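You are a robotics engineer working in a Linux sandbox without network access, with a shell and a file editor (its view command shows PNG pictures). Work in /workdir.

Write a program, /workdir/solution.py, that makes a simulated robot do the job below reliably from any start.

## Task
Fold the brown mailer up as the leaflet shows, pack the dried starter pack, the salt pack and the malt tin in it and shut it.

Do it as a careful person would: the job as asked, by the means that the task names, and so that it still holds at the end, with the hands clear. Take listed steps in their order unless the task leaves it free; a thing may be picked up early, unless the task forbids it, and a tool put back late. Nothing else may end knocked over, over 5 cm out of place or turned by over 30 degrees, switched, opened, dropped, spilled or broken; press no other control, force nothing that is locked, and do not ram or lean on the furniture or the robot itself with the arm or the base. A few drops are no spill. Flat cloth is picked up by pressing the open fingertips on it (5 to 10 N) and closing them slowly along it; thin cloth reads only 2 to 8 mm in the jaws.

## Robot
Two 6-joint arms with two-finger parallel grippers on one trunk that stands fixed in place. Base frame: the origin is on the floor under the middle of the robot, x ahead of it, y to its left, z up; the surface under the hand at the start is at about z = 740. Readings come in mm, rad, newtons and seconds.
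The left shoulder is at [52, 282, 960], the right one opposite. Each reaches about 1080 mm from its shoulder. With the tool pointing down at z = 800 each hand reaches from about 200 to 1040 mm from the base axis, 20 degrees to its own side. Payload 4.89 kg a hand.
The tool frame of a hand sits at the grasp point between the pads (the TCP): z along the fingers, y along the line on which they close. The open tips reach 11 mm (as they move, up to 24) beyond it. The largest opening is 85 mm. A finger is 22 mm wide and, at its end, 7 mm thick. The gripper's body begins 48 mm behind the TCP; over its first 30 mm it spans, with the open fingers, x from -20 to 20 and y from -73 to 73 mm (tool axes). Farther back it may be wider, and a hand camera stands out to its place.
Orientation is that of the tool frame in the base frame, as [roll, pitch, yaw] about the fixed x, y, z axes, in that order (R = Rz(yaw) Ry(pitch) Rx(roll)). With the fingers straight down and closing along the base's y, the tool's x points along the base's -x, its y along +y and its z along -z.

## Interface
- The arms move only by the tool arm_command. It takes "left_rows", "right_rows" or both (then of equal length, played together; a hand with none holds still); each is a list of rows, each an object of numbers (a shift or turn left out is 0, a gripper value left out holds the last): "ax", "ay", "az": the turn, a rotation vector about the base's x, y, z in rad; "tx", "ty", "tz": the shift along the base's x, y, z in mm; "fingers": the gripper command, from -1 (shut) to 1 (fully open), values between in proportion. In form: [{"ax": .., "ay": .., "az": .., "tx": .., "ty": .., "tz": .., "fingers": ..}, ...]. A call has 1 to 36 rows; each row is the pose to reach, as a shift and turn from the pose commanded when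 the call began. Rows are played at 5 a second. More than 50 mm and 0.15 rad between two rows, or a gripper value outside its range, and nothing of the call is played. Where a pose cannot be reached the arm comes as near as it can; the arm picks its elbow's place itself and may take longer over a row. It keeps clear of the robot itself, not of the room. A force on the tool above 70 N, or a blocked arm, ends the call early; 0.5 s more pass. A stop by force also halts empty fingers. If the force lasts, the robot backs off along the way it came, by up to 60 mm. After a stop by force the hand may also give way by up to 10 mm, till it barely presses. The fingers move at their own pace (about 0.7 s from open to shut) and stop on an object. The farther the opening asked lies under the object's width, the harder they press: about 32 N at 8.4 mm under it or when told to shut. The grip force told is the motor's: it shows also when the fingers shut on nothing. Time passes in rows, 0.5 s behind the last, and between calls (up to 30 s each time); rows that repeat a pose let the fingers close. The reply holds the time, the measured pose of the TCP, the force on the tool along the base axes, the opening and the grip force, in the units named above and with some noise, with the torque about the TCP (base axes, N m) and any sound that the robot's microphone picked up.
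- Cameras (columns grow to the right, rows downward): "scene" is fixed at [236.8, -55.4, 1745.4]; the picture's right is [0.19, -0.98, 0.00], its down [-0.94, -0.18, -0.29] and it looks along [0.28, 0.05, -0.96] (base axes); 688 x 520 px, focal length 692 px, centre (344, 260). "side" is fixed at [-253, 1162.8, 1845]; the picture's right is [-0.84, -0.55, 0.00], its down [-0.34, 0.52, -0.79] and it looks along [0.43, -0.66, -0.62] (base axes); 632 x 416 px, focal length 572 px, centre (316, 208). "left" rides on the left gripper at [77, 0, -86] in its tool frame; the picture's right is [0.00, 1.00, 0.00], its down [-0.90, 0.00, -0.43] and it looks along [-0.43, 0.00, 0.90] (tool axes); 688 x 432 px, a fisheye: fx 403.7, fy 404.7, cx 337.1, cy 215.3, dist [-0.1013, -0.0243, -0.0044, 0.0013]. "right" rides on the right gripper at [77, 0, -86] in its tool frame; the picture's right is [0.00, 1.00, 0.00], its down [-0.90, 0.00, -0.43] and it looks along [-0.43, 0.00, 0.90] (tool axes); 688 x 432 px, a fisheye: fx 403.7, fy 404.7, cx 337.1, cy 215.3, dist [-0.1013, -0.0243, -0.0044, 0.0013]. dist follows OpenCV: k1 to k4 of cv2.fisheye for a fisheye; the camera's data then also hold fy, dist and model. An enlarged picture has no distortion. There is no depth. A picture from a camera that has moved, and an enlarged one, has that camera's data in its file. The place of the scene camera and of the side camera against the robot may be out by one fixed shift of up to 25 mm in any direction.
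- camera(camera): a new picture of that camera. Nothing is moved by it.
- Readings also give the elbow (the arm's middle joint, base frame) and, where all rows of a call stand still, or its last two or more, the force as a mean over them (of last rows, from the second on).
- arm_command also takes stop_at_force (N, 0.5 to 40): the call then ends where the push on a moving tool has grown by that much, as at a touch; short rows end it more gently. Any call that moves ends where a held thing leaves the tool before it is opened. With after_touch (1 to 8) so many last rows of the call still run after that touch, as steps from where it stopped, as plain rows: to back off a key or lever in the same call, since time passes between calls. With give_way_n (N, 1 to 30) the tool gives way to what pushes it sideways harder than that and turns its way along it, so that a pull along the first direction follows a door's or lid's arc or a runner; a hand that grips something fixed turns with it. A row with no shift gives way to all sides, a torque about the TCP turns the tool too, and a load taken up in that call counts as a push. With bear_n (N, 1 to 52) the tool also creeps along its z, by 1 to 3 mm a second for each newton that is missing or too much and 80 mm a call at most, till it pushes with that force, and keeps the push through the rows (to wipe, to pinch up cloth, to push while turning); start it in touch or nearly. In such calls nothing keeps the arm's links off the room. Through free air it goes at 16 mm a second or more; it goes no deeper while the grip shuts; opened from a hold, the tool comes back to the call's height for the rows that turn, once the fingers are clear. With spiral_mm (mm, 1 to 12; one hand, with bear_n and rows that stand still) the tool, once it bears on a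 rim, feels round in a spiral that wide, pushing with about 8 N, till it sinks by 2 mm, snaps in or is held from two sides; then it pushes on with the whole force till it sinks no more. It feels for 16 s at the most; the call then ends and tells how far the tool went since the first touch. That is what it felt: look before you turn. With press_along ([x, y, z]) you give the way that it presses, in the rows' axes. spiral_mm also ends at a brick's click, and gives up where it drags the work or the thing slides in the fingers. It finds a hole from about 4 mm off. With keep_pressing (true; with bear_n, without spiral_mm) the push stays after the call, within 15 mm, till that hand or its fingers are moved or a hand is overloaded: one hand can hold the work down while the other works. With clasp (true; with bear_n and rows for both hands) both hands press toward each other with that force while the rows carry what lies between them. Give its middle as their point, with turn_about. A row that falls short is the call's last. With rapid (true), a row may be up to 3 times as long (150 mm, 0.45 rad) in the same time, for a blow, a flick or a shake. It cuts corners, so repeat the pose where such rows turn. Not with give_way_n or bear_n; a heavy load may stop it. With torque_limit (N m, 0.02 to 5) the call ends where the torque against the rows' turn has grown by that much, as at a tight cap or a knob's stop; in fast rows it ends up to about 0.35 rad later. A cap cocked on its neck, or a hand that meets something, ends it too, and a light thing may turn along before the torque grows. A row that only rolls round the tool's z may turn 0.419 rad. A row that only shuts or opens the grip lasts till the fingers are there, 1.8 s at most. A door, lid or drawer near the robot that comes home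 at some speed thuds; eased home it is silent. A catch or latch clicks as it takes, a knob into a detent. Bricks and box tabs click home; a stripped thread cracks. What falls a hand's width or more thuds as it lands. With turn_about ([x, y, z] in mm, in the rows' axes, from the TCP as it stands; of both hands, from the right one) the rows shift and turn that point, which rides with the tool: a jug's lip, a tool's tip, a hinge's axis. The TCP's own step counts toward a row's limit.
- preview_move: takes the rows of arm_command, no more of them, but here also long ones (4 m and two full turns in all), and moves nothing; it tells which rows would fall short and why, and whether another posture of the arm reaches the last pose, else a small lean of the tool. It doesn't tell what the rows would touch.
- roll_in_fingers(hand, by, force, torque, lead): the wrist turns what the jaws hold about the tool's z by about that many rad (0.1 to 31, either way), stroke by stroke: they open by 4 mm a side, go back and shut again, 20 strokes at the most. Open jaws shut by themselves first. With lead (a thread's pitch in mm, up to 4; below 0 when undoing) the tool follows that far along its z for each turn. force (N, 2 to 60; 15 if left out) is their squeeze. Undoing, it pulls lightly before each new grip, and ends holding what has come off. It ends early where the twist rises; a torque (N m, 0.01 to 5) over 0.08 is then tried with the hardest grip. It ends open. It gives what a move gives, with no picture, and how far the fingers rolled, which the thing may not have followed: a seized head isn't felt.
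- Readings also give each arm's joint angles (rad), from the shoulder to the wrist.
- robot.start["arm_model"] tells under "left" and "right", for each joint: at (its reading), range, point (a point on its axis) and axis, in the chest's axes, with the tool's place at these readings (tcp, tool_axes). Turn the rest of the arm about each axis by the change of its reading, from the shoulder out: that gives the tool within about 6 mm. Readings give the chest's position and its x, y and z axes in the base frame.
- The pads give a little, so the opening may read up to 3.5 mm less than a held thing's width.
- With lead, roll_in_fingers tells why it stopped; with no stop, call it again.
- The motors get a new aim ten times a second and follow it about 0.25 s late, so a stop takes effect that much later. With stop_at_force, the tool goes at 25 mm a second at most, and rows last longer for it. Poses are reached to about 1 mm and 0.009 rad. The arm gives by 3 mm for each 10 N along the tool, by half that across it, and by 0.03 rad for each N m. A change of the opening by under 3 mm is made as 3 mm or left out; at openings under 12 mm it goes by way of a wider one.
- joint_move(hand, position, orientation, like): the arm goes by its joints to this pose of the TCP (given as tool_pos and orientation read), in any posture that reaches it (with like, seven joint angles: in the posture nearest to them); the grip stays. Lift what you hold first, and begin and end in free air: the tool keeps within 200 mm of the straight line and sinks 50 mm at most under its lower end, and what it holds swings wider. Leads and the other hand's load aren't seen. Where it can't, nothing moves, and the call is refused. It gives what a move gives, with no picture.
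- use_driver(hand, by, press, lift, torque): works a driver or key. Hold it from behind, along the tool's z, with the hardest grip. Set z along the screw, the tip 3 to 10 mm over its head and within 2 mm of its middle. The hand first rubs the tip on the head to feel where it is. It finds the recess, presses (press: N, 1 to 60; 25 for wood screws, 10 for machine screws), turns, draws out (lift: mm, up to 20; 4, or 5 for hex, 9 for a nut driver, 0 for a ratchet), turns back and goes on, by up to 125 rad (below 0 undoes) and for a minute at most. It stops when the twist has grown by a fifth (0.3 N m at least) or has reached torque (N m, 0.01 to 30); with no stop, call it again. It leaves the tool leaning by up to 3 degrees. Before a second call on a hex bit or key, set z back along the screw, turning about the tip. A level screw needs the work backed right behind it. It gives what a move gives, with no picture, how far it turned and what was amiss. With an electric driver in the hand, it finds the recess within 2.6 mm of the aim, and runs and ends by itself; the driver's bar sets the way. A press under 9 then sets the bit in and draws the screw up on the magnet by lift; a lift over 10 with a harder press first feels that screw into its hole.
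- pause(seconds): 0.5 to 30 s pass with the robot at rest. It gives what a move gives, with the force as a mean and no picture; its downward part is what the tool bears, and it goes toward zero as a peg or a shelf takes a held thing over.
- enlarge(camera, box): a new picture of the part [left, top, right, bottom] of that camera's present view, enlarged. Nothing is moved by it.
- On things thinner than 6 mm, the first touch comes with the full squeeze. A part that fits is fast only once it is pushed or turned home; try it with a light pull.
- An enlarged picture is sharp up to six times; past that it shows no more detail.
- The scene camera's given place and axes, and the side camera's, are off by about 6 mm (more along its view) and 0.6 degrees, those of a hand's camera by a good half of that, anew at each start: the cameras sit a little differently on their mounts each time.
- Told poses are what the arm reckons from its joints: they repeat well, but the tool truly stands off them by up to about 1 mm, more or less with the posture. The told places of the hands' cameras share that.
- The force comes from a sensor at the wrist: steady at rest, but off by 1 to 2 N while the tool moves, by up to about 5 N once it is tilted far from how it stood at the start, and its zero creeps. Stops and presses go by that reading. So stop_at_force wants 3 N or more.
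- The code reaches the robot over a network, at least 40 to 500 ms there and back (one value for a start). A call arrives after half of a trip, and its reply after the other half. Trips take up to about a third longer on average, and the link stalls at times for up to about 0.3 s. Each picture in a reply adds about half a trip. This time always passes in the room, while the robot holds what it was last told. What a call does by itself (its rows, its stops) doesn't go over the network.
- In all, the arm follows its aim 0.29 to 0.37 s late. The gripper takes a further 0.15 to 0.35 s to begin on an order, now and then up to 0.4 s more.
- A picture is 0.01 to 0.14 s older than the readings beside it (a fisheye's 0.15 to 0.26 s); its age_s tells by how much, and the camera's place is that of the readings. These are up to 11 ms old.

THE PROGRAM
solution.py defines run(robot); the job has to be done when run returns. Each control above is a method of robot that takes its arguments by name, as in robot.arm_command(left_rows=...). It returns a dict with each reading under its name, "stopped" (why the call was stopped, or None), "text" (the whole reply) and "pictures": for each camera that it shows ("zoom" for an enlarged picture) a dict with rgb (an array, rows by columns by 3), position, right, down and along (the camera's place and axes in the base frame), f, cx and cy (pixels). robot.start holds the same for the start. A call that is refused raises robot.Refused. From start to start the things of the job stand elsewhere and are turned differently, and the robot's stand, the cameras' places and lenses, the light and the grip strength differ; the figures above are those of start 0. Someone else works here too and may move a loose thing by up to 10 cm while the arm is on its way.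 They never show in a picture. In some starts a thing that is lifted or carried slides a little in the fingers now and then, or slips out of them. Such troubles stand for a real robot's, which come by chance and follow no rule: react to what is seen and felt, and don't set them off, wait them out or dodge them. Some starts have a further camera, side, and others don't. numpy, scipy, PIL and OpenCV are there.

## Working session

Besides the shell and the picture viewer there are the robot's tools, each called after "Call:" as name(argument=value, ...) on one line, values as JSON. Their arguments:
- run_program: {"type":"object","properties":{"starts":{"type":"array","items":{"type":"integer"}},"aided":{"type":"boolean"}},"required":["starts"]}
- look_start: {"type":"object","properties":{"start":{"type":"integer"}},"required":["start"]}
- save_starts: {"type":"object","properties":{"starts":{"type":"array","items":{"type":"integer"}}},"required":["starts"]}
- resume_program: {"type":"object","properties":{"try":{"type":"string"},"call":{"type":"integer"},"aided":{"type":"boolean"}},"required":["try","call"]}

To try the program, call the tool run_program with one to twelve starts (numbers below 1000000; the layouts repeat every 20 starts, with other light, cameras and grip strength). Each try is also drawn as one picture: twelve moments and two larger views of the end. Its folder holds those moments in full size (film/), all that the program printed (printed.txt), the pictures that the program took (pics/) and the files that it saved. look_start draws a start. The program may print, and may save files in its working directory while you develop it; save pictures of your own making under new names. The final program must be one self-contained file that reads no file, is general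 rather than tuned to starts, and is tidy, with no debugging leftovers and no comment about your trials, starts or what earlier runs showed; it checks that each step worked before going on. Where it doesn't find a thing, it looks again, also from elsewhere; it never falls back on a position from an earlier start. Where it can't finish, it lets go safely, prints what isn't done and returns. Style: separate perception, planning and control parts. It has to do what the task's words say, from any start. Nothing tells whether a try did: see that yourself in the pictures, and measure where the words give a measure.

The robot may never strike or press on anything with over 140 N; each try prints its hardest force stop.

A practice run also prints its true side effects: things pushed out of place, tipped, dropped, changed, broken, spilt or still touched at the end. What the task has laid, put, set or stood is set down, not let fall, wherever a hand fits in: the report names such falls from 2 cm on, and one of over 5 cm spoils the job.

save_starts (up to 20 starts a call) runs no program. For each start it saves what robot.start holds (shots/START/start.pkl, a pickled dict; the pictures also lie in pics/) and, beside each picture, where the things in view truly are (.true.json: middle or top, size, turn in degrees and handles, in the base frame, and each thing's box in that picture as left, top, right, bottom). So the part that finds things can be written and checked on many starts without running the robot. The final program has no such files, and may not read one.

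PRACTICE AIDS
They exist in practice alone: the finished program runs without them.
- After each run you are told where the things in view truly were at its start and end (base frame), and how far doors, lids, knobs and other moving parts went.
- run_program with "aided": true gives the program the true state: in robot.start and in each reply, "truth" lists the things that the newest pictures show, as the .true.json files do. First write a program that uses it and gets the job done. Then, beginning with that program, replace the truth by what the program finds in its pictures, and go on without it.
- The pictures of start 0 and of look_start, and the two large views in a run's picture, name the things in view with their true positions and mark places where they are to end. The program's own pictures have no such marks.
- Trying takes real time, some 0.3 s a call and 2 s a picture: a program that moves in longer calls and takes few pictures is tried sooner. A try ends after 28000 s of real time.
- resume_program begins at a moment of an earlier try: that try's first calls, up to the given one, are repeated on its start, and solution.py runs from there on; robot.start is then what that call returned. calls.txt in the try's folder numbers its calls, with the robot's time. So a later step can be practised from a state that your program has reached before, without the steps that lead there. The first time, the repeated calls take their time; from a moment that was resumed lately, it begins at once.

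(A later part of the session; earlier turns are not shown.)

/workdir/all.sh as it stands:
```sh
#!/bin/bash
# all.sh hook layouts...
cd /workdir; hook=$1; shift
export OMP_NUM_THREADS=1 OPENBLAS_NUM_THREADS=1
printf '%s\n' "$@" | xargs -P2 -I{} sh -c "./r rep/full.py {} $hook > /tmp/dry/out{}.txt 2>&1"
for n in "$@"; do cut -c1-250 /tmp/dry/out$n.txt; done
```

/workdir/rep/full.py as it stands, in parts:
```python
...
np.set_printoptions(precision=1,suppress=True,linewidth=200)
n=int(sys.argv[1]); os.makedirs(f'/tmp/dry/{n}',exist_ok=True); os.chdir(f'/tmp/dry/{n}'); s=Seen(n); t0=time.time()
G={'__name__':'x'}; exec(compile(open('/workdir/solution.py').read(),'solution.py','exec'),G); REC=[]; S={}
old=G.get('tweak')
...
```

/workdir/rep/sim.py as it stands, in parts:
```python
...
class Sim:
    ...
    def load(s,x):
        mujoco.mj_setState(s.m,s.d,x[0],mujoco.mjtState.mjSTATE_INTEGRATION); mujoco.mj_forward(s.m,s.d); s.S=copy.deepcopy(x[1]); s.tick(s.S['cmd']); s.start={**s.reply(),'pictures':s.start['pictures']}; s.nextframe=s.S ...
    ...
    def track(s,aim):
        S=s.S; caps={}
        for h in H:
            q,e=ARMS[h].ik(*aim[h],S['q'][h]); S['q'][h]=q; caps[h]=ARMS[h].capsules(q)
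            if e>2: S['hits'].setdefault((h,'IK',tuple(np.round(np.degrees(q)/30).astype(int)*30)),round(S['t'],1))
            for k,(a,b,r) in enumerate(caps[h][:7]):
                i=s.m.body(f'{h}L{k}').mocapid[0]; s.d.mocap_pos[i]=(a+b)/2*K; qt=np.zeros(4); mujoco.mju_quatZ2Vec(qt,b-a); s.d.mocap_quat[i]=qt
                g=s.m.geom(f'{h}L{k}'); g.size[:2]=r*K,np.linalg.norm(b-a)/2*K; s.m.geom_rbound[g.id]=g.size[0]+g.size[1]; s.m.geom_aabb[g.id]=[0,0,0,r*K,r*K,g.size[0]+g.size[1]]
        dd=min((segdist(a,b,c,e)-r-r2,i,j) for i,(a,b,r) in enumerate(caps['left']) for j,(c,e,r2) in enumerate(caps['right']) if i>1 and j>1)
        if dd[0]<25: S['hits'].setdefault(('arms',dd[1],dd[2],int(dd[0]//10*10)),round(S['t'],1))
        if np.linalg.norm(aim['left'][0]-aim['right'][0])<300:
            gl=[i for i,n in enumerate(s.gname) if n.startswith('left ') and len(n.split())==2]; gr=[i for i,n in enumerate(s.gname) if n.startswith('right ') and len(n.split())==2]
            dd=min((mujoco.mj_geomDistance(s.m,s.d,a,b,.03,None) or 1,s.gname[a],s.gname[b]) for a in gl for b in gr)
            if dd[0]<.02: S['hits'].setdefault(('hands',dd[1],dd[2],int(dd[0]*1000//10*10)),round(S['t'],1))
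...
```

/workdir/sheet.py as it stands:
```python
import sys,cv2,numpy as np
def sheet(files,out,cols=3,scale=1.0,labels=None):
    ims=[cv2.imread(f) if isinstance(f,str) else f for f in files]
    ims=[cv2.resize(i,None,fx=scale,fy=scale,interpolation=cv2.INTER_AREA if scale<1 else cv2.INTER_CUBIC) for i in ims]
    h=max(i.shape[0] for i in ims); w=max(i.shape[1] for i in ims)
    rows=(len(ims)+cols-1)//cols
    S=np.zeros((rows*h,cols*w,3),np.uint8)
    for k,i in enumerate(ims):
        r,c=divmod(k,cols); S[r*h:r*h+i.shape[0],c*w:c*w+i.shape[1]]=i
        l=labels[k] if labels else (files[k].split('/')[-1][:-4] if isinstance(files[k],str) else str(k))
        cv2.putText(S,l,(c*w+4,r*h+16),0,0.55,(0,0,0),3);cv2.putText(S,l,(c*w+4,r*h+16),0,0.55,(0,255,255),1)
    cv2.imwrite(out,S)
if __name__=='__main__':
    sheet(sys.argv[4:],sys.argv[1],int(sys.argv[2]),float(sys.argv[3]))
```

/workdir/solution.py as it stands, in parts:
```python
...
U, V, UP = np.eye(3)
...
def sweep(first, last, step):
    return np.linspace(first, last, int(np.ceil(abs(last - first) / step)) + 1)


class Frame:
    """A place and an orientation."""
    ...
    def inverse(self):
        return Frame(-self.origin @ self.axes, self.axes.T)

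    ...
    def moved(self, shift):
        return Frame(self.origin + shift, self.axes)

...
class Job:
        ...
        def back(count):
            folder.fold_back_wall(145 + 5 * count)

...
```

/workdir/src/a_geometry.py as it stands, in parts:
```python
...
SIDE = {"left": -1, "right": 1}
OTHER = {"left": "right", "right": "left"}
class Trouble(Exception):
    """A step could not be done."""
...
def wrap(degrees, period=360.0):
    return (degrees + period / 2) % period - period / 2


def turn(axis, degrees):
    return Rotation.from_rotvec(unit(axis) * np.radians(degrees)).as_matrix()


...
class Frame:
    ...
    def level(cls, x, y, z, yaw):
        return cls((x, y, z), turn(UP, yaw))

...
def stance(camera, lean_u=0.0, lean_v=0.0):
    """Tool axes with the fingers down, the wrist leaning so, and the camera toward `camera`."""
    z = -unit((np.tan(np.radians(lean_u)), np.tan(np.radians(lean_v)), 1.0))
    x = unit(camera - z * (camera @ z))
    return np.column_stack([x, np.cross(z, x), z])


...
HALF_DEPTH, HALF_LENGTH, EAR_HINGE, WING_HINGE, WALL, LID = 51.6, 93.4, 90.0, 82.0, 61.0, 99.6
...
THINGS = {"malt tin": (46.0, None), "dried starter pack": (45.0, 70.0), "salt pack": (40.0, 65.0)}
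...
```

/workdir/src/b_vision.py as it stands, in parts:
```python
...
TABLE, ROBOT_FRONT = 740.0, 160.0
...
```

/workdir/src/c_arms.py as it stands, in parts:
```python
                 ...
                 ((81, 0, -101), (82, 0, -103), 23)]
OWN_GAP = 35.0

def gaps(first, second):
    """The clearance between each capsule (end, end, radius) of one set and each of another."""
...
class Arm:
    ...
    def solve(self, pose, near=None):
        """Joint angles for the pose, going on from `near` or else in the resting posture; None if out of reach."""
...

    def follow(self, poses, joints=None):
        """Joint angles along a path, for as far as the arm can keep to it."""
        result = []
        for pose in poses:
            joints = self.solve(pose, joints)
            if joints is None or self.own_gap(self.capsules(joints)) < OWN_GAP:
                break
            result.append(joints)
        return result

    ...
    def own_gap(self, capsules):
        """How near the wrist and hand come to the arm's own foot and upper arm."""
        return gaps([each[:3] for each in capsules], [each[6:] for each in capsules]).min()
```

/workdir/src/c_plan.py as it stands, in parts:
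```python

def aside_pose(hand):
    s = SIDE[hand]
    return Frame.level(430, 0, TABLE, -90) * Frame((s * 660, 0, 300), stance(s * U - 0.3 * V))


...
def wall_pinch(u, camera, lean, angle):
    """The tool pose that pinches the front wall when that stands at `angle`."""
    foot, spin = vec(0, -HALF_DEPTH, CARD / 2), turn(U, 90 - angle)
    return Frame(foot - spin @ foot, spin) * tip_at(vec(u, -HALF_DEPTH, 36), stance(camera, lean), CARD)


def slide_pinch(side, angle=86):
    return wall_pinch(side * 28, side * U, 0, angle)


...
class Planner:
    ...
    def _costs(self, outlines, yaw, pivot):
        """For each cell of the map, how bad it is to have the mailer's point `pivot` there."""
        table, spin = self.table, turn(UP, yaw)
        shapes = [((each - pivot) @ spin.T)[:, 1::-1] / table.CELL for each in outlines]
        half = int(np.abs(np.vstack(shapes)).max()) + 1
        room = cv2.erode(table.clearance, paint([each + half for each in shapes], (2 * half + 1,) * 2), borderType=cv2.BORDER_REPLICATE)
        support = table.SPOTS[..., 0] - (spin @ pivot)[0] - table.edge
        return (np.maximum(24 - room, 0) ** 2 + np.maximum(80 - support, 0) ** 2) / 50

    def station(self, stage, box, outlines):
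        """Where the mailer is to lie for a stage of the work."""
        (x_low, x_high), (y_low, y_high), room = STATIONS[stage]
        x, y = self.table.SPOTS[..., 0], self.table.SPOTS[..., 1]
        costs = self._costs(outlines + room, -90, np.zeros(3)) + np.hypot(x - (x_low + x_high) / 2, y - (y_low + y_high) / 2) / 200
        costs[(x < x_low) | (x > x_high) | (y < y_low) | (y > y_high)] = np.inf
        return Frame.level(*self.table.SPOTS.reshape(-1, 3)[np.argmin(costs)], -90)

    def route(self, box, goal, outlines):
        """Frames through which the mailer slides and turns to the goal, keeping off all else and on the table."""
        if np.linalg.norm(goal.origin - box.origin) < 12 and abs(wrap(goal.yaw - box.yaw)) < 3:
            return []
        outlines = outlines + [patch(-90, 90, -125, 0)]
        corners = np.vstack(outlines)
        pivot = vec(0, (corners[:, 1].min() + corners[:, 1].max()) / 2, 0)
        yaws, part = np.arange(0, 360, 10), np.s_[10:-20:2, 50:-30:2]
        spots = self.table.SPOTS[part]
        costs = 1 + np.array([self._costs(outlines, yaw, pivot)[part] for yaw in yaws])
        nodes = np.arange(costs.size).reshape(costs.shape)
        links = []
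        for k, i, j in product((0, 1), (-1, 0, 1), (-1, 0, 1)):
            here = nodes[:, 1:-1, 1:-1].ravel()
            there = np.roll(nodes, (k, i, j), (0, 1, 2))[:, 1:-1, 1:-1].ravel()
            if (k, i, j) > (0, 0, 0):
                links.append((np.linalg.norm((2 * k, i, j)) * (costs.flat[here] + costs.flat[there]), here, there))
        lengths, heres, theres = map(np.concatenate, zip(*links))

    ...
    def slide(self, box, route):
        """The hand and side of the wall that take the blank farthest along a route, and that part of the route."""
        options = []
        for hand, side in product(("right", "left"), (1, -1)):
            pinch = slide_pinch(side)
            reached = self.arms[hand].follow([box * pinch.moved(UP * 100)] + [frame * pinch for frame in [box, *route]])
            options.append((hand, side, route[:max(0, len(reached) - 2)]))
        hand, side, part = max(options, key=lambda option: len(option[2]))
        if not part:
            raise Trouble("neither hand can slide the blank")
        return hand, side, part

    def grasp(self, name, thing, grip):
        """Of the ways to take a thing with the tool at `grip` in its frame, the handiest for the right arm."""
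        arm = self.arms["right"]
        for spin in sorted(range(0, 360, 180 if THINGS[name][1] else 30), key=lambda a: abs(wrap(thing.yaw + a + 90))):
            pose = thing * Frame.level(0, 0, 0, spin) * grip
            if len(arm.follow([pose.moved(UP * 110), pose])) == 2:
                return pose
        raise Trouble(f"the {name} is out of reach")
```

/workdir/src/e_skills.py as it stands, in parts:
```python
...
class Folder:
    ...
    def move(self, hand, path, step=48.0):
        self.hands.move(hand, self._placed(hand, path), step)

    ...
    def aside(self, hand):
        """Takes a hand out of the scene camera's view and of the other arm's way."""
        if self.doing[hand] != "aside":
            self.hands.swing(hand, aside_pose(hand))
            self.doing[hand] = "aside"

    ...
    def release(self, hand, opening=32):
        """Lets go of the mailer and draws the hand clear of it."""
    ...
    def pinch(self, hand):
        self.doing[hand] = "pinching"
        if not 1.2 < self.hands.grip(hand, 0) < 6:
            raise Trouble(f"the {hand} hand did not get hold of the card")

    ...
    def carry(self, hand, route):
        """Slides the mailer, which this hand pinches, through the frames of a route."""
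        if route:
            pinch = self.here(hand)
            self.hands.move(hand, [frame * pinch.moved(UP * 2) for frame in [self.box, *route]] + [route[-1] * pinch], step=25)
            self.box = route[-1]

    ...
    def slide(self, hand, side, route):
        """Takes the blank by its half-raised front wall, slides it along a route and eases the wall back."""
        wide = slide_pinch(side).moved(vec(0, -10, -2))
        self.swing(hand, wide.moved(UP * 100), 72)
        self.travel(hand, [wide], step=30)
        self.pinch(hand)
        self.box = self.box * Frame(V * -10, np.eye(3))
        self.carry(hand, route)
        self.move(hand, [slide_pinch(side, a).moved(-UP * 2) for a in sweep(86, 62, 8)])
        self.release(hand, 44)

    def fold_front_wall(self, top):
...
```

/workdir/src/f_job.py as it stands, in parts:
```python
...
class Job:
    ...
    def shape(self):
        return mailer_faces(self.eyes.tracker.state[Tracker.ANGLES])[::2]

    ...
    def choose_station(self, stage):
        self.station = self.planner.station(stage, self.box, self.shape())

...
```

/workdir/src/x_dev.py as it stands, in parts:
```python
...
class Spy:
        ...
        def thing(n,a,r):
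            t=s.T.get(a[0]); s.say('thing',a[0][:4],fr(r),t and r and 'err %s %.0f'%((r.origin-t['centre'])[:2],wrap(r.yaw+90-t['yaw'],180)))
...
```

```bash
cd /workdir; python3 -c "
import pickle
for o in pickle.load(open('runs/025_start0/prev.pkl','rb')): print(*o[:6],o[6][:170].replace('\n',' | '))
"; cat /tmp/dry/b2.txt
```

```text
right 230 35 7 None None right hand would fall short: row 2 (row 2: the arm would meet the robot's body; short by 150.0 mm and 0.0 rad; another posture of the arm reaches the last pose)
right 230 35 -7 18 161 right hand would fall short: row 2 (row 2: the arm would meet the robot's body; short by 30.0 mm and 0.0 rad; no clear posture reaches the last pose from here; it does wi
right 230 50 20 None None right hand would fall short: row 1, 2 (row 1: the arm would meet the robot's body; short by 13.0 mm and 0.017 rad; no clear posture reaches the last pose from here; it do
right 230 20 0 None None right hand would fall short: row 2 (row 2: the arm would meet the robot's body; short by 78.0 mm and 0.0 rad; another posture of the arm reaches the last pose)
right 260 35 7 None None right hand would fall short: row 2 (row 2: the arm would meet the robot's body; short by 92.0 mm and 0.0 rad; another posture of the arm reaches the last pose)
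right 260 35 -7 46 156 every row is in reach
right 260 50 20 None None right hand would fall short: row 2 (row 2: the arm would meet the robot's body; short by 135.0 mm and 0.0 rad; another posture of the arm reaches the last pose)
right 260 20 0 None None right hand would fall short: row 2 (row 2: the arm would meet the robot's body; short by 40.0 mm and 0.0 rad; no clear posture reaches the last pose from here; it does wi
right 290 35 7 None None right hand would fall short: row 2 (row 2: the arm would meet the robot's body; short by 52.0 mm and 0.0 rad; no clear posture reaches the last pose from here; it does wi
right 290 35 -7 75 152 every row is in reach
right 290 50 20 None None right hand would fall short: row 2 (row 2: the arm would meet the robot's body; short by 105.0 mm and 0.0 rad; another posture of the arm reaches the last pose)
right 290 20 0 39 157 every row is in reach
right 310 35 7 23 159 every row is in reach
right 310 35 -7 92 149 every row is in reach
right 310 50 20 None None right hand would fall short: row 2 (row 2: the arm would meet the robot's body; short by 69.0 mm and 0.0 rad; no clear posture reaches the last pose from here; it does wi
right 310 20 0 58 154 every row is in reach
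right 330 35 7 43 156 every row is in reach
right 330 35 -7 109 146 every row is in reach
right 330 50 20 22 159 right hand would fall short: row 2 (row 2: the arm would meet the robot's body; short by 16.0 mm and 0.0 rad; no clear posture reaches the last pose from here; it does wi
right 330 20 0 77 151 every row is in reach
right 360 35 7 72 151 every row is in reach
right 360 35 -7 134 141 every row is in reach
right 360 50 20 51 155 every row is in reach
right 360 20 0 103 146 every row is in reach
left 230 35 7 None None left hand would fall short: row 2 (row 2: the arm would meet the robot's body; short by 136.0 mm and 0.0 rad; another posture of the arm reaches the last pose)
left 230 35 -7 None None left hand would fall short: row 2 (row 2: the arm would meet the robot's body; short by 41.0 mm and 0.0 rad; no clear posture reaches the last pose from here; it does wit
left 230 50 20 None None left hand would fall short: row 1, 2 (row 1: the arm would meet the robot's body; short by 25.0 mm and 0.017 rad; no clear posture reaches the last pose from here; it doe
left 230 20 0 None None left hand would fall short: row 2 (row 2: the arm would meet the robot's body; short by 77.0 mm and 0.0 rad; another posture of the arm reaches the last pose)
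left 260 35 7 None None left hand would fall short: row 2 (row 2: the arm would meet the robot's body; short by 83.0 mm and 0.0 rad; another posture of the arm reaches the last pose)
left 260 35 -7 39 158 every row is in reach
left 260 50 20 None None left hand would fall short: row 2 (row 2: the arm would meet the robot's body; short by 147.0 mm and 0.0 rad; another posture of the arm reaches the last pose)
left 260 20 0 None None left hand would fall short: row 2 (row 2: the arm would meet the robot's body; short by 39.0 mm and 0.0 rad; no clear posture reaches the last pose from here; it does wit
left 290 35 7 12 161 left hand would fall short: row 2 (row 2: the arm would meet the robot's body; short by 27.0 mm and 0.0 rad; no clear posture reaches the last pose from here; it does wit
left 290 35 -7 67 153 every row is in reach
left 290 50 20 None None left hand would fall short: row 2 (row 2: the arm would meet the robot's body; short by 123.0 mm and 0.0 rad; another posture of the arm reaches the last pose)
left 290 20 0 39 157 every row is in reach
left 310 35 7 32 158 every row is in reach
left 310 35 -7 85 150 every row is in reach
left 310 50 20 None None left hand would fall short: row 2 (row 2: the arm would meet the robot's body; short by 98.0 mm and 0.0 rad; another posture of the arm reaches the last pose)
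left 310 20 0 58 154 every row is in reach
left 330 35 7 52 155 every row is in reach
left 330 35 -7 102 147 every row is in reach
left 330 50 20 None None left hand would fall short: row 2 (row 2: the arm would meet the robot's body; short by 59.0 mm and 0.0 rad; no clear posture reaches the last pose from here; it does wit
left 330 20 0 78 151 every row is in reach
left 360 35 7 81 150 every row is in reach
left 360 35 -7 127 142 every row is in reach
left 360 50 20 39 156 every row is in reach
left 360 20 0 103 146 every row is in reach
The mailer is folded, packed and shut.
9 sim 627 real 71 {} [array([-52.,  -0.,  10.]), array([ 3.,  3., 10.]), array([54., 23., 10.])]
The mailer is folded, packed and shut.
10 sim 630 real 72 {} [array([-49.,   4.,  10.]), array([ 5.,  6., 10.]), array([56., 27., 10.])]
Traceback (most recent call last):
  File "/workdir/rep/full.py", line 23, in <module>
    G['run'](s); pickle.dump(REC,open('rec.pkl','wb')); s.frames and s.sheet('film.png',5,30)
    ~~~~~~~~^^^
  File "solution.py", line 1652, in run
    t=robot.preview_move(**{hand+'_rows':rows})['text']
      ^^^^^^^^^^^^^^^^^^
AttributeError: 'Seen' object has no attribute 'preview_move'
Traceback (most recent call last):
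  File "/workdir/rep/full.py", line 23, in <module>
    G['run'](s); pickle.dump(REC,open('rec.pkl','wb')); s.frames and s.sheet('film.png',5,30)
    ~~~~~~~~^^^
  File "solution.py", line 1652, in run
    t=robot.preview_move(**{hand+'_rows':rows})['text']
      ^^^^^^^^^^^^^^^^^^
AttributeError: 'Seen' object has no attribute 'preview_move'
Traceback (most recent call last):
  File "/workdir/rep/full.py", line 23, in <module>
    G['run'](s); pickle.dump(REC,open('rec.pkl','wb')); s.frames and s.sheet('film.png',5,30)
    ~~~~~~~~^^^
  File "solution.py", line 1652, in run
    t=robot.preview_move(**{hand+'_rows':rows})['text']
      ^^^^^^^^^^^^^^^^^^
AttributeError: 'Seen' object has no attribute 'preview_move'
Traceback (most recent call last):
  File "/workdir/rep/full.py", line 23, in <module>
    G['run'](s); pickle.dump(REC,open('rec.pkl','wb')); s.frames and s.sheet('film.png',5,30)
    ~~~~~~~~^^^
  File "solution.py", line 1652, in run
    t=robot.preview_move(**{hand+'_rows':rows})['text']
      ^^^^^^^^^^^^^^^^^^
AttributeError: 'Seen' object has no attribute 'preview_move'
Traceback (most recent call last):
  File "/workdir/rep/full.py", line 23, in <module>
    G['run'](s); pickle.dump(REC,open('rec.pkl','wb')); s.frames and s.sheet('film.png',5,30)
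    ~~~~~~~~^^^
  File "solution.py", line 1652, in run
    t=robot.preview_move(**{hand+'_rows':rows})['text']
      ^^^^^^^^^^^^^^^^^^
AttributeError: 'Seen' object has no attribute 'preview_move'
Traceback (most recent call last):
  File "/workdir/rep/full.py", line 23, in <module>
    G['run'](s); pickle.dump(REC,open('rec.pkl','wb')); s.frames and s.sheet('film.png',5,30)
    ~~~~~~~~^^^
  File "solution.py", line 1652, in run
    t=robot.preview_move(**{hand+'_rows':rows})['text']
      ^^^^^^^^^^^^^^^^^^
AttributeError: 'Seen' object has no attribute 'preview_move'
Traceback (most recent call last):
  File "/workdir/rep/full.py", line 23, in <module>
    G['run'](s); pickle.dump(REC,open('rec.pkl','wb')); s.frames and s.sheet('film.png',5,30)
    ~~~~~~~~^^^
  File "solution.py", line 1652, in run
    t=robot.preview_move(**{hand+'_rows':rows})['text']
      ^^^^^^^^^^^^^^^^^^
AttributeError: 'Seen' object has no attribute 'preview_move'
Traceback (most recent call last):
  File "/workdir/rep/full.py", line 23, in <module>
    G['run'](s); pickle.dump(REC,open('rec.pkl','wb')); s.frames and s.sheet('film.png',5,30)
    ~~~~~~~~^^^
  File "solution.py", line 1652, in run
    t=robot.preview_move(**{hand+'_rows':rows})['text']
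      ^^^^^^^^^^^^^^^^^^
AttributeError: 'Seen' object has no attribute 'preview_move'
```

```bash
cd /workdir; python3 - <<'E'
p='src/e_skills.py'; s=open(p).read()
s=s.replace('''        """Takes the blank by its half-raised front wall, slides it along a route and eases the wall back."""''','''        """Takes the blank by its half-raised front wall and slides it along a route."""''')
s=s.replace('''        self.carry(hand, route)
        self.move(hand, [slide_pinch(side, a).moved(-UP * 2) for a in sweep(86, 62, 8)])
        self.release(hand, 44)
''','''        recoil = Frame(V * 20, np.eye(3))  # let go, the wall springs back and pushes the blank off the fingers
        self.carry(hand, route[:-1] + [route[-1] * recoil.inverse()])
        self.release(hand, 72)
        self.box = route[-1]
''')
open(p,'w').write(s)
p='src/c_plan.py'; s=open(p).read()
s=s.replace('''def slide_pinch(side, angle=86):
    return wall_pinch(side * 28, side * U, 0, angle)''','''def slide_pinch(side):
    return wall_pinch(side * 28, side * U, 0, 86)''')
open(p,'w').write(s)
E
sed -i 's/^OWN_GAP = 35.0/OWN_GAP = 28.0/' src/c_arms.py
sed -i "s#open('/workdir/solution.py')#open('/tmp/dry/sol.py')#" rep/full.py
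sed -i 's#^export OMP#./mk src/x_dev.py; cp solution.py /tmp/dry/sol.py\nexport OMP#' all.sh
cat > hits.sh <<'E'
#!/bin/bash
for n in "$@"; do echo "== $n $(grep -E 'station' /tmp/dry/$n/log.txt | awk '{printf "%s,%s ",$(NF-2),$(NF-1)}')"; grep -E "HITS|!!" /tmp/dry/$n/log.txt | sed -E "s/err\([^)]*\)//; s/[LR]\[[^]]*\] w[-0-9.]*//g; s/sc [0-9.,]*//; s/ +/ /g" | grep -vE "\{'left (spr left lid wing|palm tuck flap|spr tuck flap)'\}" | cut -c1-170; done
E
chmod +x hits.sh; ./all.sh "" 0 11 12 13 14 16 17 18 19 6; ./hits.sh 0 9 10 11 12 13 14 16 17 18 19 6
```

```text
packing the three things: the dried starter pack is out of reach
packing the three things: the dried starter pack is out of reach
packing the three things: the dried starter pack is out of reach
Stopped: the dried starter pack is out of reach. Not done: packing the three things; folding the lid's flap and wings; shutting the lid.
0 sim 422 real 53 {'lid': 6, 'tuck flap': 0, 'left lid wing': 0, 'right lid wing': 0} [array([ 490., -137.,    7.]), array([398.,  -6.,   7.]), array([54., 24., 10.])]
The mailer is folded, packed and shut.
11 sim 624 real 80 {} [array([-50.,   4.,  10.]), array([ 5.,  6., 10.]), array([54., 27., 10.])]
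The mailer is folded, packed and shut.
12 sim 624 real 83 {} [array([-48.,   4.,  10.]), array([ 6.,  4., 10.]), array([57., 25., 10.])]
The mailer is folded, packed and shut.
13 sim 625 real 81 {} [array([-49.,   5.,  10.]), array([ 6.,  7., 10.]), array([55., 27., 10.])]
The mailer is folded, packed and shut.
14 sim 624 real 84 {} [array([-44.,  10.,  10.]), array([11.,  7., 10.]), array([58., 27., 10.])]
The mailer is folded, packed and shut.
16 sim 629 real 84 {} [array([-50.,   1.,  10.]), array([ 5.,  5., 10.]), array([55., 22., 10.])]
The mailer is folded, packed and shut.
17 sim 627 real 79 {} [array([-49.,   4.,  10.]), array([ 4.,  7., 10.]), array([53., 27., 10.])]
raising the front and back walls: neither hand can slide the blank
raising the front and back walls: neither hand can slide the blank
raising the front and back walls: neither hand can slide the blank
Stopped: neither hand can slide the blank. Not done: raising the front and back walls; folding in the ears; raising the outer side walls; locking the side walls; packing the three things; folding the lid's flap and wings; shutting the lid.
18 sim 124 real 17 {'front wall': 59, 'back wall': 0, 'lid': 0, 'tuck flap': 0, 'left back ear': 0, 'left front ear': 0, 'left lid wing': 0, 'left outer wall': 0, 'left wall top': 0, 'left inner wall': 0, 'right back ear': 0, 'right front ear': 0, 'r
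The mailer is folded, packed and shut.
19 sim 626 real 79 {} [array([-49.,   5.,  10.]), array([ 5.,  6., 10.]), array([54., 27., 10.])]
The mailer is folded, packed and shut.
6 sim 613 real 75 {} [array([-50.,   4.,  10.]), array([ 5.,  6., 10.]), array([54., 26., 10.])]
== 0 320,238 448,262 
 54 t 88 look 321 238 -90 L1855 HITS {'arms 2 7 20'} 
== 9 352,270 448,326 464,198 
 51 t 84 slide right fw=59 HITS {'arms 2 7 10', 'arms 2 7 -20', 'arms 2 7 -10'} 
 55 t 91 look 352 270 -89 L1970 HITS {'arms 2 6 -20', 'arms 2 6 20', 'arms 2 7 -20'} 
== 10 328,238 448,262 464,198 
 51 t 83 slide right fw=60 HITS {'arms 2 7 10', 'arms 2 6 20', 'arms 2 7 20'} 
 55 t 89 look 330 237 -90 L1800 HITS {'arms 2 6 20'} 
== 11 392,238 448,286 464,198 
== 12 384,254 472,302 464,198 
 34 t 56 prise_front_wall left fw=59 HITS {'leaflet tuck flap'} maxF 41 
 41 t 68 look 440 240 -108 L1890 HITS {'leaflet tuck flap'} maxF 41 
 48 t 78 carry right fw=85 HITS {'leaflet tuck flap'} 
== 13 336,238 448,278 464,198 
== 14 456,158 400,230 480,190 
 48 t 77 carry right fw=85 HITS {'leaflet tuck flap'} 
== 16 384,294 448,350 464,198 
== 17 328,238 448,294 464,198 
 54 t 89 look 329 238 -90 L1705 HITS {'arms 2 7 20'} 
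== 18 320,238 320,238 328,238 
 54 t 89 !! slide neither hand can slide the blank 
 68 t106 !! slide neither hand can slide the blank 
 82 t124 !! slide neither hand can slide the blank 
== 19 336,262 440,262 464,198 
 50 t 81 slide right fw=59 HITS {'arms 2 7 10', 'arms 2 7 20'} 
 54 t 88 look 336 260 -90 L1875 HITS {'arms 2 7 10'} 
== 6 416,334 472,318 464,198 
```

```bash
cd /workdir; ls shots/*/pics/*side.png | head -20 | tr '\n' ' '; python3 sheet.py view/a.png 3 0.62 $(ls shots/{0,2,3,4,7,8,9,10,12,14,16,17,18,19}/pics/*side.png 2>/dev/null | head -6); head -20 /tmp/dry/18/log.txt | cut -c1-200
```

```text
shots/0/pics/000_side.png shots/1/pics/000_side.png shots/10/pics/000_side.png shots/11/pics/000_side.png shots/115/pics/000_side.png shots/12/pics/000_side.png shots/13/pics/000_side.png shots/135/pics/000_side.png shots/14/pics/000_side.png shots/15/pics/000_side.png shots/155/pics/000_side.png shots/16/pics/000_side.png shots/17/pics/000_side.png shots/175/pics/000_side.png shots/18/pics/000_side.png shots/19/pics/000_side.png shots/195/pics/000_side.png shots/2/pics/000_side.png shots/215/pics/000_side.png shots/235/pics/000_side.png   21 t 31 map edge 188 back 648 {'malt': ['502 -42 -90'], 'drie': ['248 -168 -110'], 'salt': ['328 -98 -85']} sc 0.87,0.27,0.17,0.87,0.39,0.20,0.89,0.19,0.19
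  21 t 31 gauged 449 197 132 err(0.0 0.1 -0.0) [[-15.6, -18.2, 4.4, -0.1, 0.2, 0.3], [-1.1, -1.1, 4.1, 0.4, -0.2, 0.3], [1.3, 0.0, 2.8, 0.2, 0.2, -0.1]] 
  21 t 31 plan left -60 [-1.7 -4.7 -8.7] 
  24 t 38   hold_down right err(0.0 0.1 -0.0) R[ 0.1  0.4 41.3] w-0.0  maxF 41 
  25 t 38 look 449 197 132 L1555 err(0.2 0.3 -0.1) sc 0.69
  34 t 56   prise_front_wall left err(0.7 -0.9 0.6) fw=59 R[ 0.1  1.1 41.2] w-0.0  maxF 41 
  41 t 68 look 448 196 131 L1900 err(0.3 0.4 -0.1) maxF 41 sc 0.91
  44 t 68 map edge 188 back 648 {'malt': ['500 -40 -90'], 'drie': ['248 -168 -110'], 'salt': ['328 -98 -85']} sc 0.87,0.27,0.17,0.88,0.38,0.20,0.89,0.18,0.18
  44 t 68 station walls 320 238 -90 
  44 t 68 plan slide left 22 of 31 397 443 -150 
  48 t 81   carry left err(1.1 -0.3 0.3) fw=86 L[-3.5 -0.2  8.3] w2.6  
  50 t 84   slide left err(1.1 -0.3 -0.0) fw=59  
  54 t 89 look 398 443 -150 L1175 err(0.3 0.4 -0.0) sc 0.65
  54 t 89 !! slide neither hand can slide the blank err(0.3 0.4 -0.0) 
  55 t 89 look 397 443 -150 L1180 err(0.4 0.2 -0.1) sc 0.65
  58 t 89 map edge 188 back 648 {'malt': ['502 -40 -90'], 'drie': ['248 -168 -110'], 'salt': ['328 -98 -85']} sc 0.87,0.27,0.17,0.89,0.38,0.20,0.88,0.19,0.18
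  58 t 89 station walls 320 238 -90 
  58 t 89 plan slide left 3 of 23 387 484 -140 
  62 t 98   carry left err(0.7 -2.0 0.1) fw=85 L[-1.9  4.6 10.7] w2.6  
  64 t101   slide left err(0.6 -1.0 -0.1) fw=59  
```

View /workdir/view/a.png

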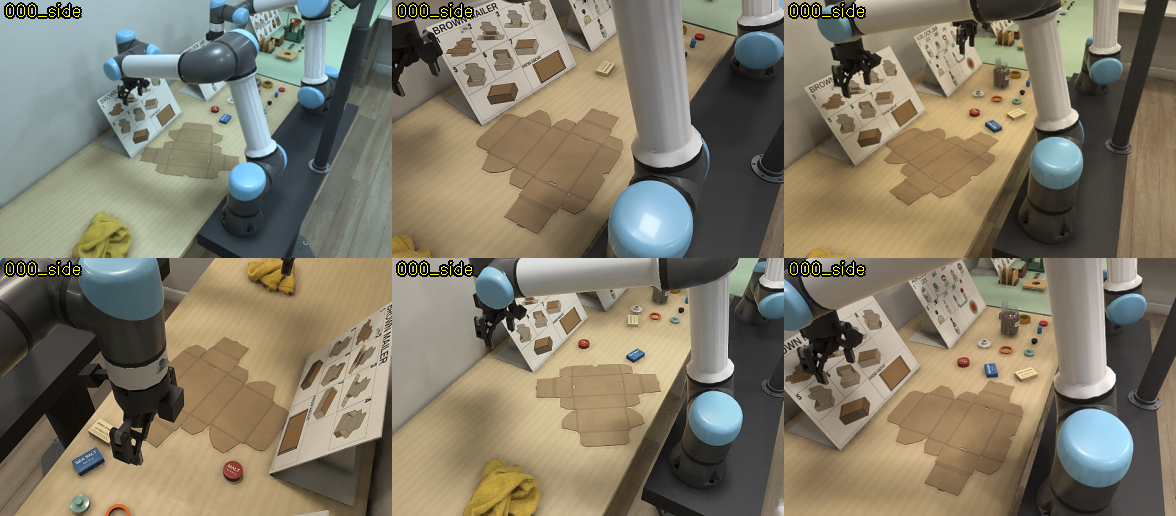

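```bash
cd /workdir; python3 - <<'E'
p='src/c_plan.py'; s=open(p).read()
s=s.replace('''def aside_pose(hand):
    s = SIDE[hand]
    return Frame.level(430, 0, TABLE, -90) * Frame((s * 660, 0, 300), stance(s * U - 0.3 * V))
''','''ASIDE = {"left": Frame((170, 810, TABLE + 300), stance(V - 0.3 * U)), "right": Frame((430, -660, TABLE + 300), stance(-V - 0.3 * U))}
''')
s=s.replace('''        costs = 1 + np.array([self._costs(outlines, yaw, pivot)[part] for yaw in yaws])
''','''        costs = 1 + np.array([self._costs(outlines, yaw, pivot)[part] + self._strain(spots + turn(UP, yaw) @ (-V * HALF_DEPTH - pivot))
                              for yaw in yaws])
''')
s=s.replace('''    def station(self''','''    def _strain(self, points):
        """How awkward it is for the better placed arm to reach down to these points."""
        spans = [np.linalg.norm((points - arm.points[0])[..., :2], axis=-1) for arm in self.arms.values()]
        return np.min([np.maximum(np.abs(span - 590) - 260, 0) ** 2 / 30 for span in spans], 0)

    def station(self''')
s=s.replace('''            reached = self.arms[hand].follow([box * pinch.moved(UP * 100)] + [frame * pinch for frame in [box, *route]])
''','''            idle = self.arms[OTHER[hand]]
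            path = [box * pinch.moved(UP * 100)] + [frame * pinch for frame in [box, *route]]
            reached = self.arms[hand].follow(path, idle.capsules(idle.solve(ASIDE[OTHER[hand]])))
''')
s=s.replace('''        arm = self.arms["right"]
        for spin in sorted(range(0, 360, 180 if THINGS[name][1] else 30), key=lambda a: abs(wrap(thing.yaw + a + 90))):
            pose = thing * Frame.level(0, 0, 0, spin) * grip
            if len(arm.follow([pose.moved(UP * 110), pose])) == 2:
                return pose
        raise Trouble(f"the {name} is out of reach")
''','''        arm, options = self.arms["right"], []
        for spin in range(0, 360, 180 if THINGS[name][1] else 30):
            pose = thing * Frame.level(0, 0, 0, spin) * grip
            reached = arm.follow([pose.moved(UP * 110), pose])
            if len(reached) == 2:
                cramp = max(0, 50 - arm.own_gap(arm.capsules(reached[-1])))
                options.append((abs(wrap(thing.yaw + spin + 90)) + 8 * cramp, pose))
        if not options:
            raise Trouble(f"the {name} is out of reach")
        return min(options, key=lambda option: option[0])[1]
''')
open(p,'w').write(s)
p='src/c_arms.py'; s=open(p).read()
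s=s.replace('OWN_GAP = 28.0','OWN_GAP, ARM_GAP = 22.0, 45.0')
s=s.replace('''    def follow(self, poses, joints=None):
        """Joint angles along a path, for as far as the arm can keep to it."""
        result = []
        for pose in poses:
            joints = self.solve(pose, joints)
            if joints is None or self.own_gap(self.capsules(joints)) < OWN_GAP:
                break
''','''    def follow(self, poses, other_arm=None):
        """Joint angles along a path, for as far as the arm can keep to it."""
        result, joints = [], None
        for pose in poses:
            joints = self.solve(pose, joints)
            if joints is None:
                break
            capsules = self.capsules(joints)
            if self.own_gap(capsules) < OWN_GAP or other_arm and gaps(capsules, other_arm).min() < ARM_GAP:
                break
''')
open(p,'w').write(s)
p='src/e_skills.py'; s=open(p).read()
s=s.replace('aside_pose(hand)','ASIDE[hand]')
open(p,'w').write(s)
E
sed -i "s/if dd\[0\]<25: S\['hits'\].setdefault(('arms',dd\[1\],dd\[2\],int(dd\[0\]\/\/10\*10))/if dd[0]<45: S['hits'].setdefault(('arms',dd[1],dd[2],int(dd[0]\/\/15*15))/" rep/sim.py
./all.sh "" 0 18 8 1 14 6 | cut -c1-150; ./hits.sh 0 18 8 1 14 6; grep "plan slide" /tmp/dry/{18,8,1}/log.txt
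```

```text
The mailer is folded, packed and shut.
0 sim 638 real 77 {} [array([-46.,   5.,  10.]), array([ 9.,  5., 10.]), array([58., 25., 10.])]
The mailer is folded, packed and shut.
18 sim 643 real 80 {} [array([-43.,   8.,  10.]), array([11.,  6., 10.]), array([56., 26., 10.])]
The mailer is folded, packed and shut.
8 sim 644 real 80 {} [array([-49.,   3.,  10.]), array([ 6.,  6., 10.]), array([56., 26., 10.])]
The mailer is folded, packed and shut.
1 sim 640 real 80 {} [array([-49.,   4.,  10.]), array([ 6.,  6., 10.]), array([55., 27., 10.])]
The mailer is folded, packed and shut.
14 sim 634 real 81 {} [array([-42.,  10.,  10.]), array([11.,  7., 10.]), array([56., 26., 10.])]
The mailer is folded, packed and shut.
6 sim 624 real 79 {} [array([-49.,   4.,  10.]), array([ 5.,  6., 10.]), array([54., 26., 10.])]
== 0 320,206 464,198 464,198 
== 18 344,150 496,158 432,198 
 71 t143 scoop left tilt6 fw=94 HITS {'leaflet left drvm', 'left drv leaflet'} 
 132 t261 fold_ear right rbe=84 HITS {'right drv malt tin', 'right cpl malt tin'} 
== 8 416,238 448,262 464,198 
== 1 392,238 448,262 464,198 
 54 t 94 look 393 237 -90 L1850 HITS {'arms 2 7 30', 'arms 2 7 15'} 
== 14 456,158 496,142 432,198 
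 48 t 82 carry right fw=85 HITS {'leaflet tuck flap'} 
== 6 416,334 472,318 464,198 
 43 t 71 slide right fw=60 HITS {'arms 2 7 30'} 
 47 t 78 look 415 335 -90 L1960 HITS {'arms 2 7 15', 'arms 2 7 30'} 
 69 t134 hold_down right fw=81 bw=8 lid=5 HITS {'arms 2 7 15', 'arms 2 7 30'} maxF 27 
 74 t145 hold_down right bw=44 lid=0 HITS {'arms 2 7 30'} maxF 27 
/tmp/dry/18/log.txt:  44 t 72 plan slide right 14 of 14 344 150 -90 
/tmp/dry/8/log.txt:  44 t 73 plan slide right 16 of 16 416 238 -90 
/tmp/dry/1/log.txt:  44 t 71 plan slide right 12 of 12 392 238 -90 
```

```bash
cd /workdir; cat > rep/map.py <<'E'
import sys,pickle,glob,numpy as np,cv2
ims=[]
for d in sys.argv[1:]:
    f=sorted(glob.glob(d+'/map*.pkl'),key=lambda f:int(f.split('map')[-1][:-4]))[-1]; m=pickle.load(open(f,'rb')); c=m['clearance']
    im=np.dstack([np.clip(128+c*2,0,255)]*3).astype(np.uint8); im[c<=0]=(40,40,160); X=80+8*np.arange(c.shape[0])[:,None]+0*c; im[np.abs(X-m['edge'])<5]=(0,255,0); im[np.abs(X-m['back'])<5]=(255,0,0)
    im=cv2.resize(im[::-1,::-1],None,fx=2,fy=2,interpolation=0); cv2.putText(im,d.split('/')[-1],(3,14),0,.5,(0,255,255),1)
    for y in range(-400,801,200): cv2.putText(im,str(y),(int((798-y)/4)-8,im.shape[0]-4),0,.3,(255,255,255),1)
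    ims.append(im)
ims+=[ims[0]*0]*(-len(ims)%3); cv2.imwrite('/workdir/view/a.png',np.vstack([np.hstack(ims[i:i+3]) for i in range(0,len(ims),3)]))
E
python3 rep/map.py /tmp/dry/{18,14,0,8,1,6}
```

```text
(no output)
```

View /workdir/view/a.png

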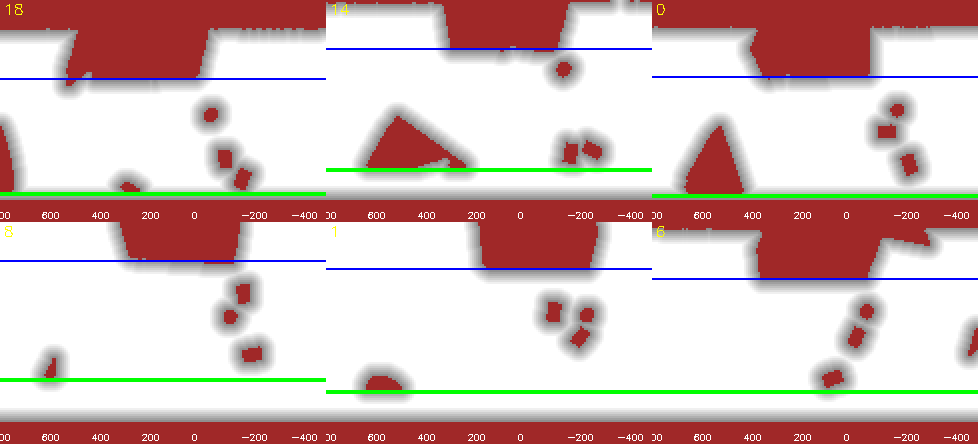

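```bash
cd /workdir; python3 - <<'E'
p='src/c_plan.py'; s=open(p).read()
s=s.replace('''ASIDE = {"left": Frame((170, 810, TABLE + 300), stance(V - 0.3 * U)), "right": Frame((430, -660, TABLE + 300), stance(-V - 0.3 * U))}''','''ASIDE = {"left": Frame((200, 770, TABLE + 300), stance(V - 0.5 * U, -12, 24)),
         "right": Frame((430, -660, TABLE + 300), stance(-V - 0.3 * U))}''')
open(p,'w').write(s)
E
cat > /tmp/h2.py <<'E'
_old=G['tweak']
def tw(j,spy):
    _old(j,spy); j.steps=j.steps[:1]; j.steps.append(('x',lambda:[j.choose_station(k) for k in('walls','sides','lid')]))
G['tweak']=tw
E
./all.sh /tmp/h2.py 18 14 0 8 1 6 2 7 19 >/dev/null;  ./hits.sh 18 14 0 8 1 6 2 7 19; python3 rep/map.py /tmp/dry/{18,14,0,8,1,6,2,7,19}
```

```text
== 18 320,238 400,262 432,166 
== 14 392,238 448,262 464,198 
== 0 328,238 400,262 432,198 
== 8 416,238 448,262 464,198 
== 1 392,238 448,262 464,198 
== 6 416,334 456,366 480,238 
== 2 344,254 400,294 432,198 
== 7 336,246 440,350 432,238 
== 19 336,254 400,350 432,198 
```

View /workdir/view/a.png

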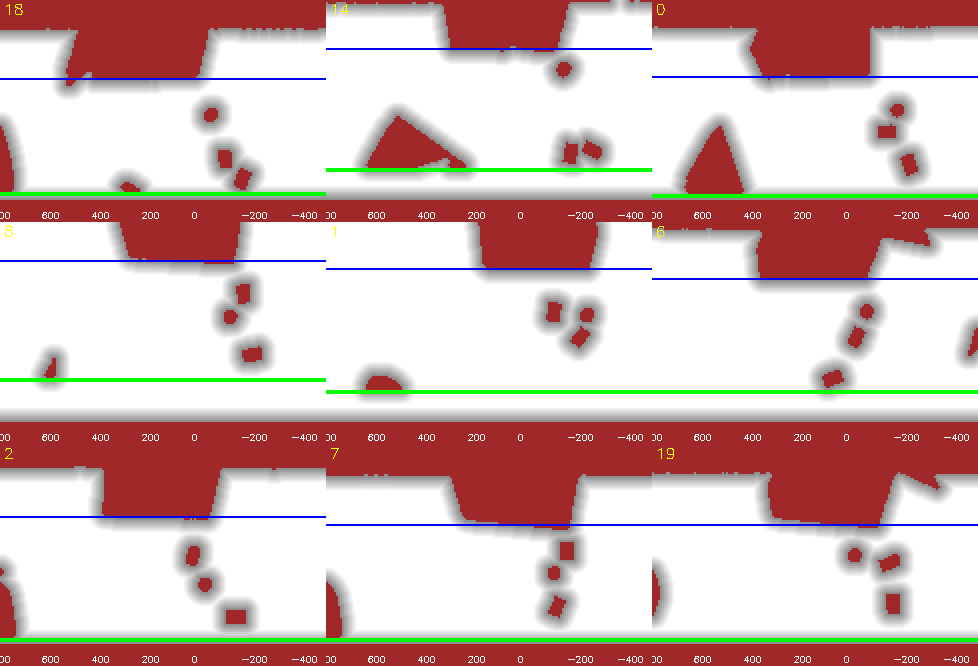

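```bash
cd /workdir; sed -i "s#os.chdir(f'/tmp/dry/{n}');#os.chdir(f'/tmp/dry/{n}'); os.system('rm -f map*.pkl');#" rep/full.py
./mk src/x_dev.py
```

```text
(no output)
```

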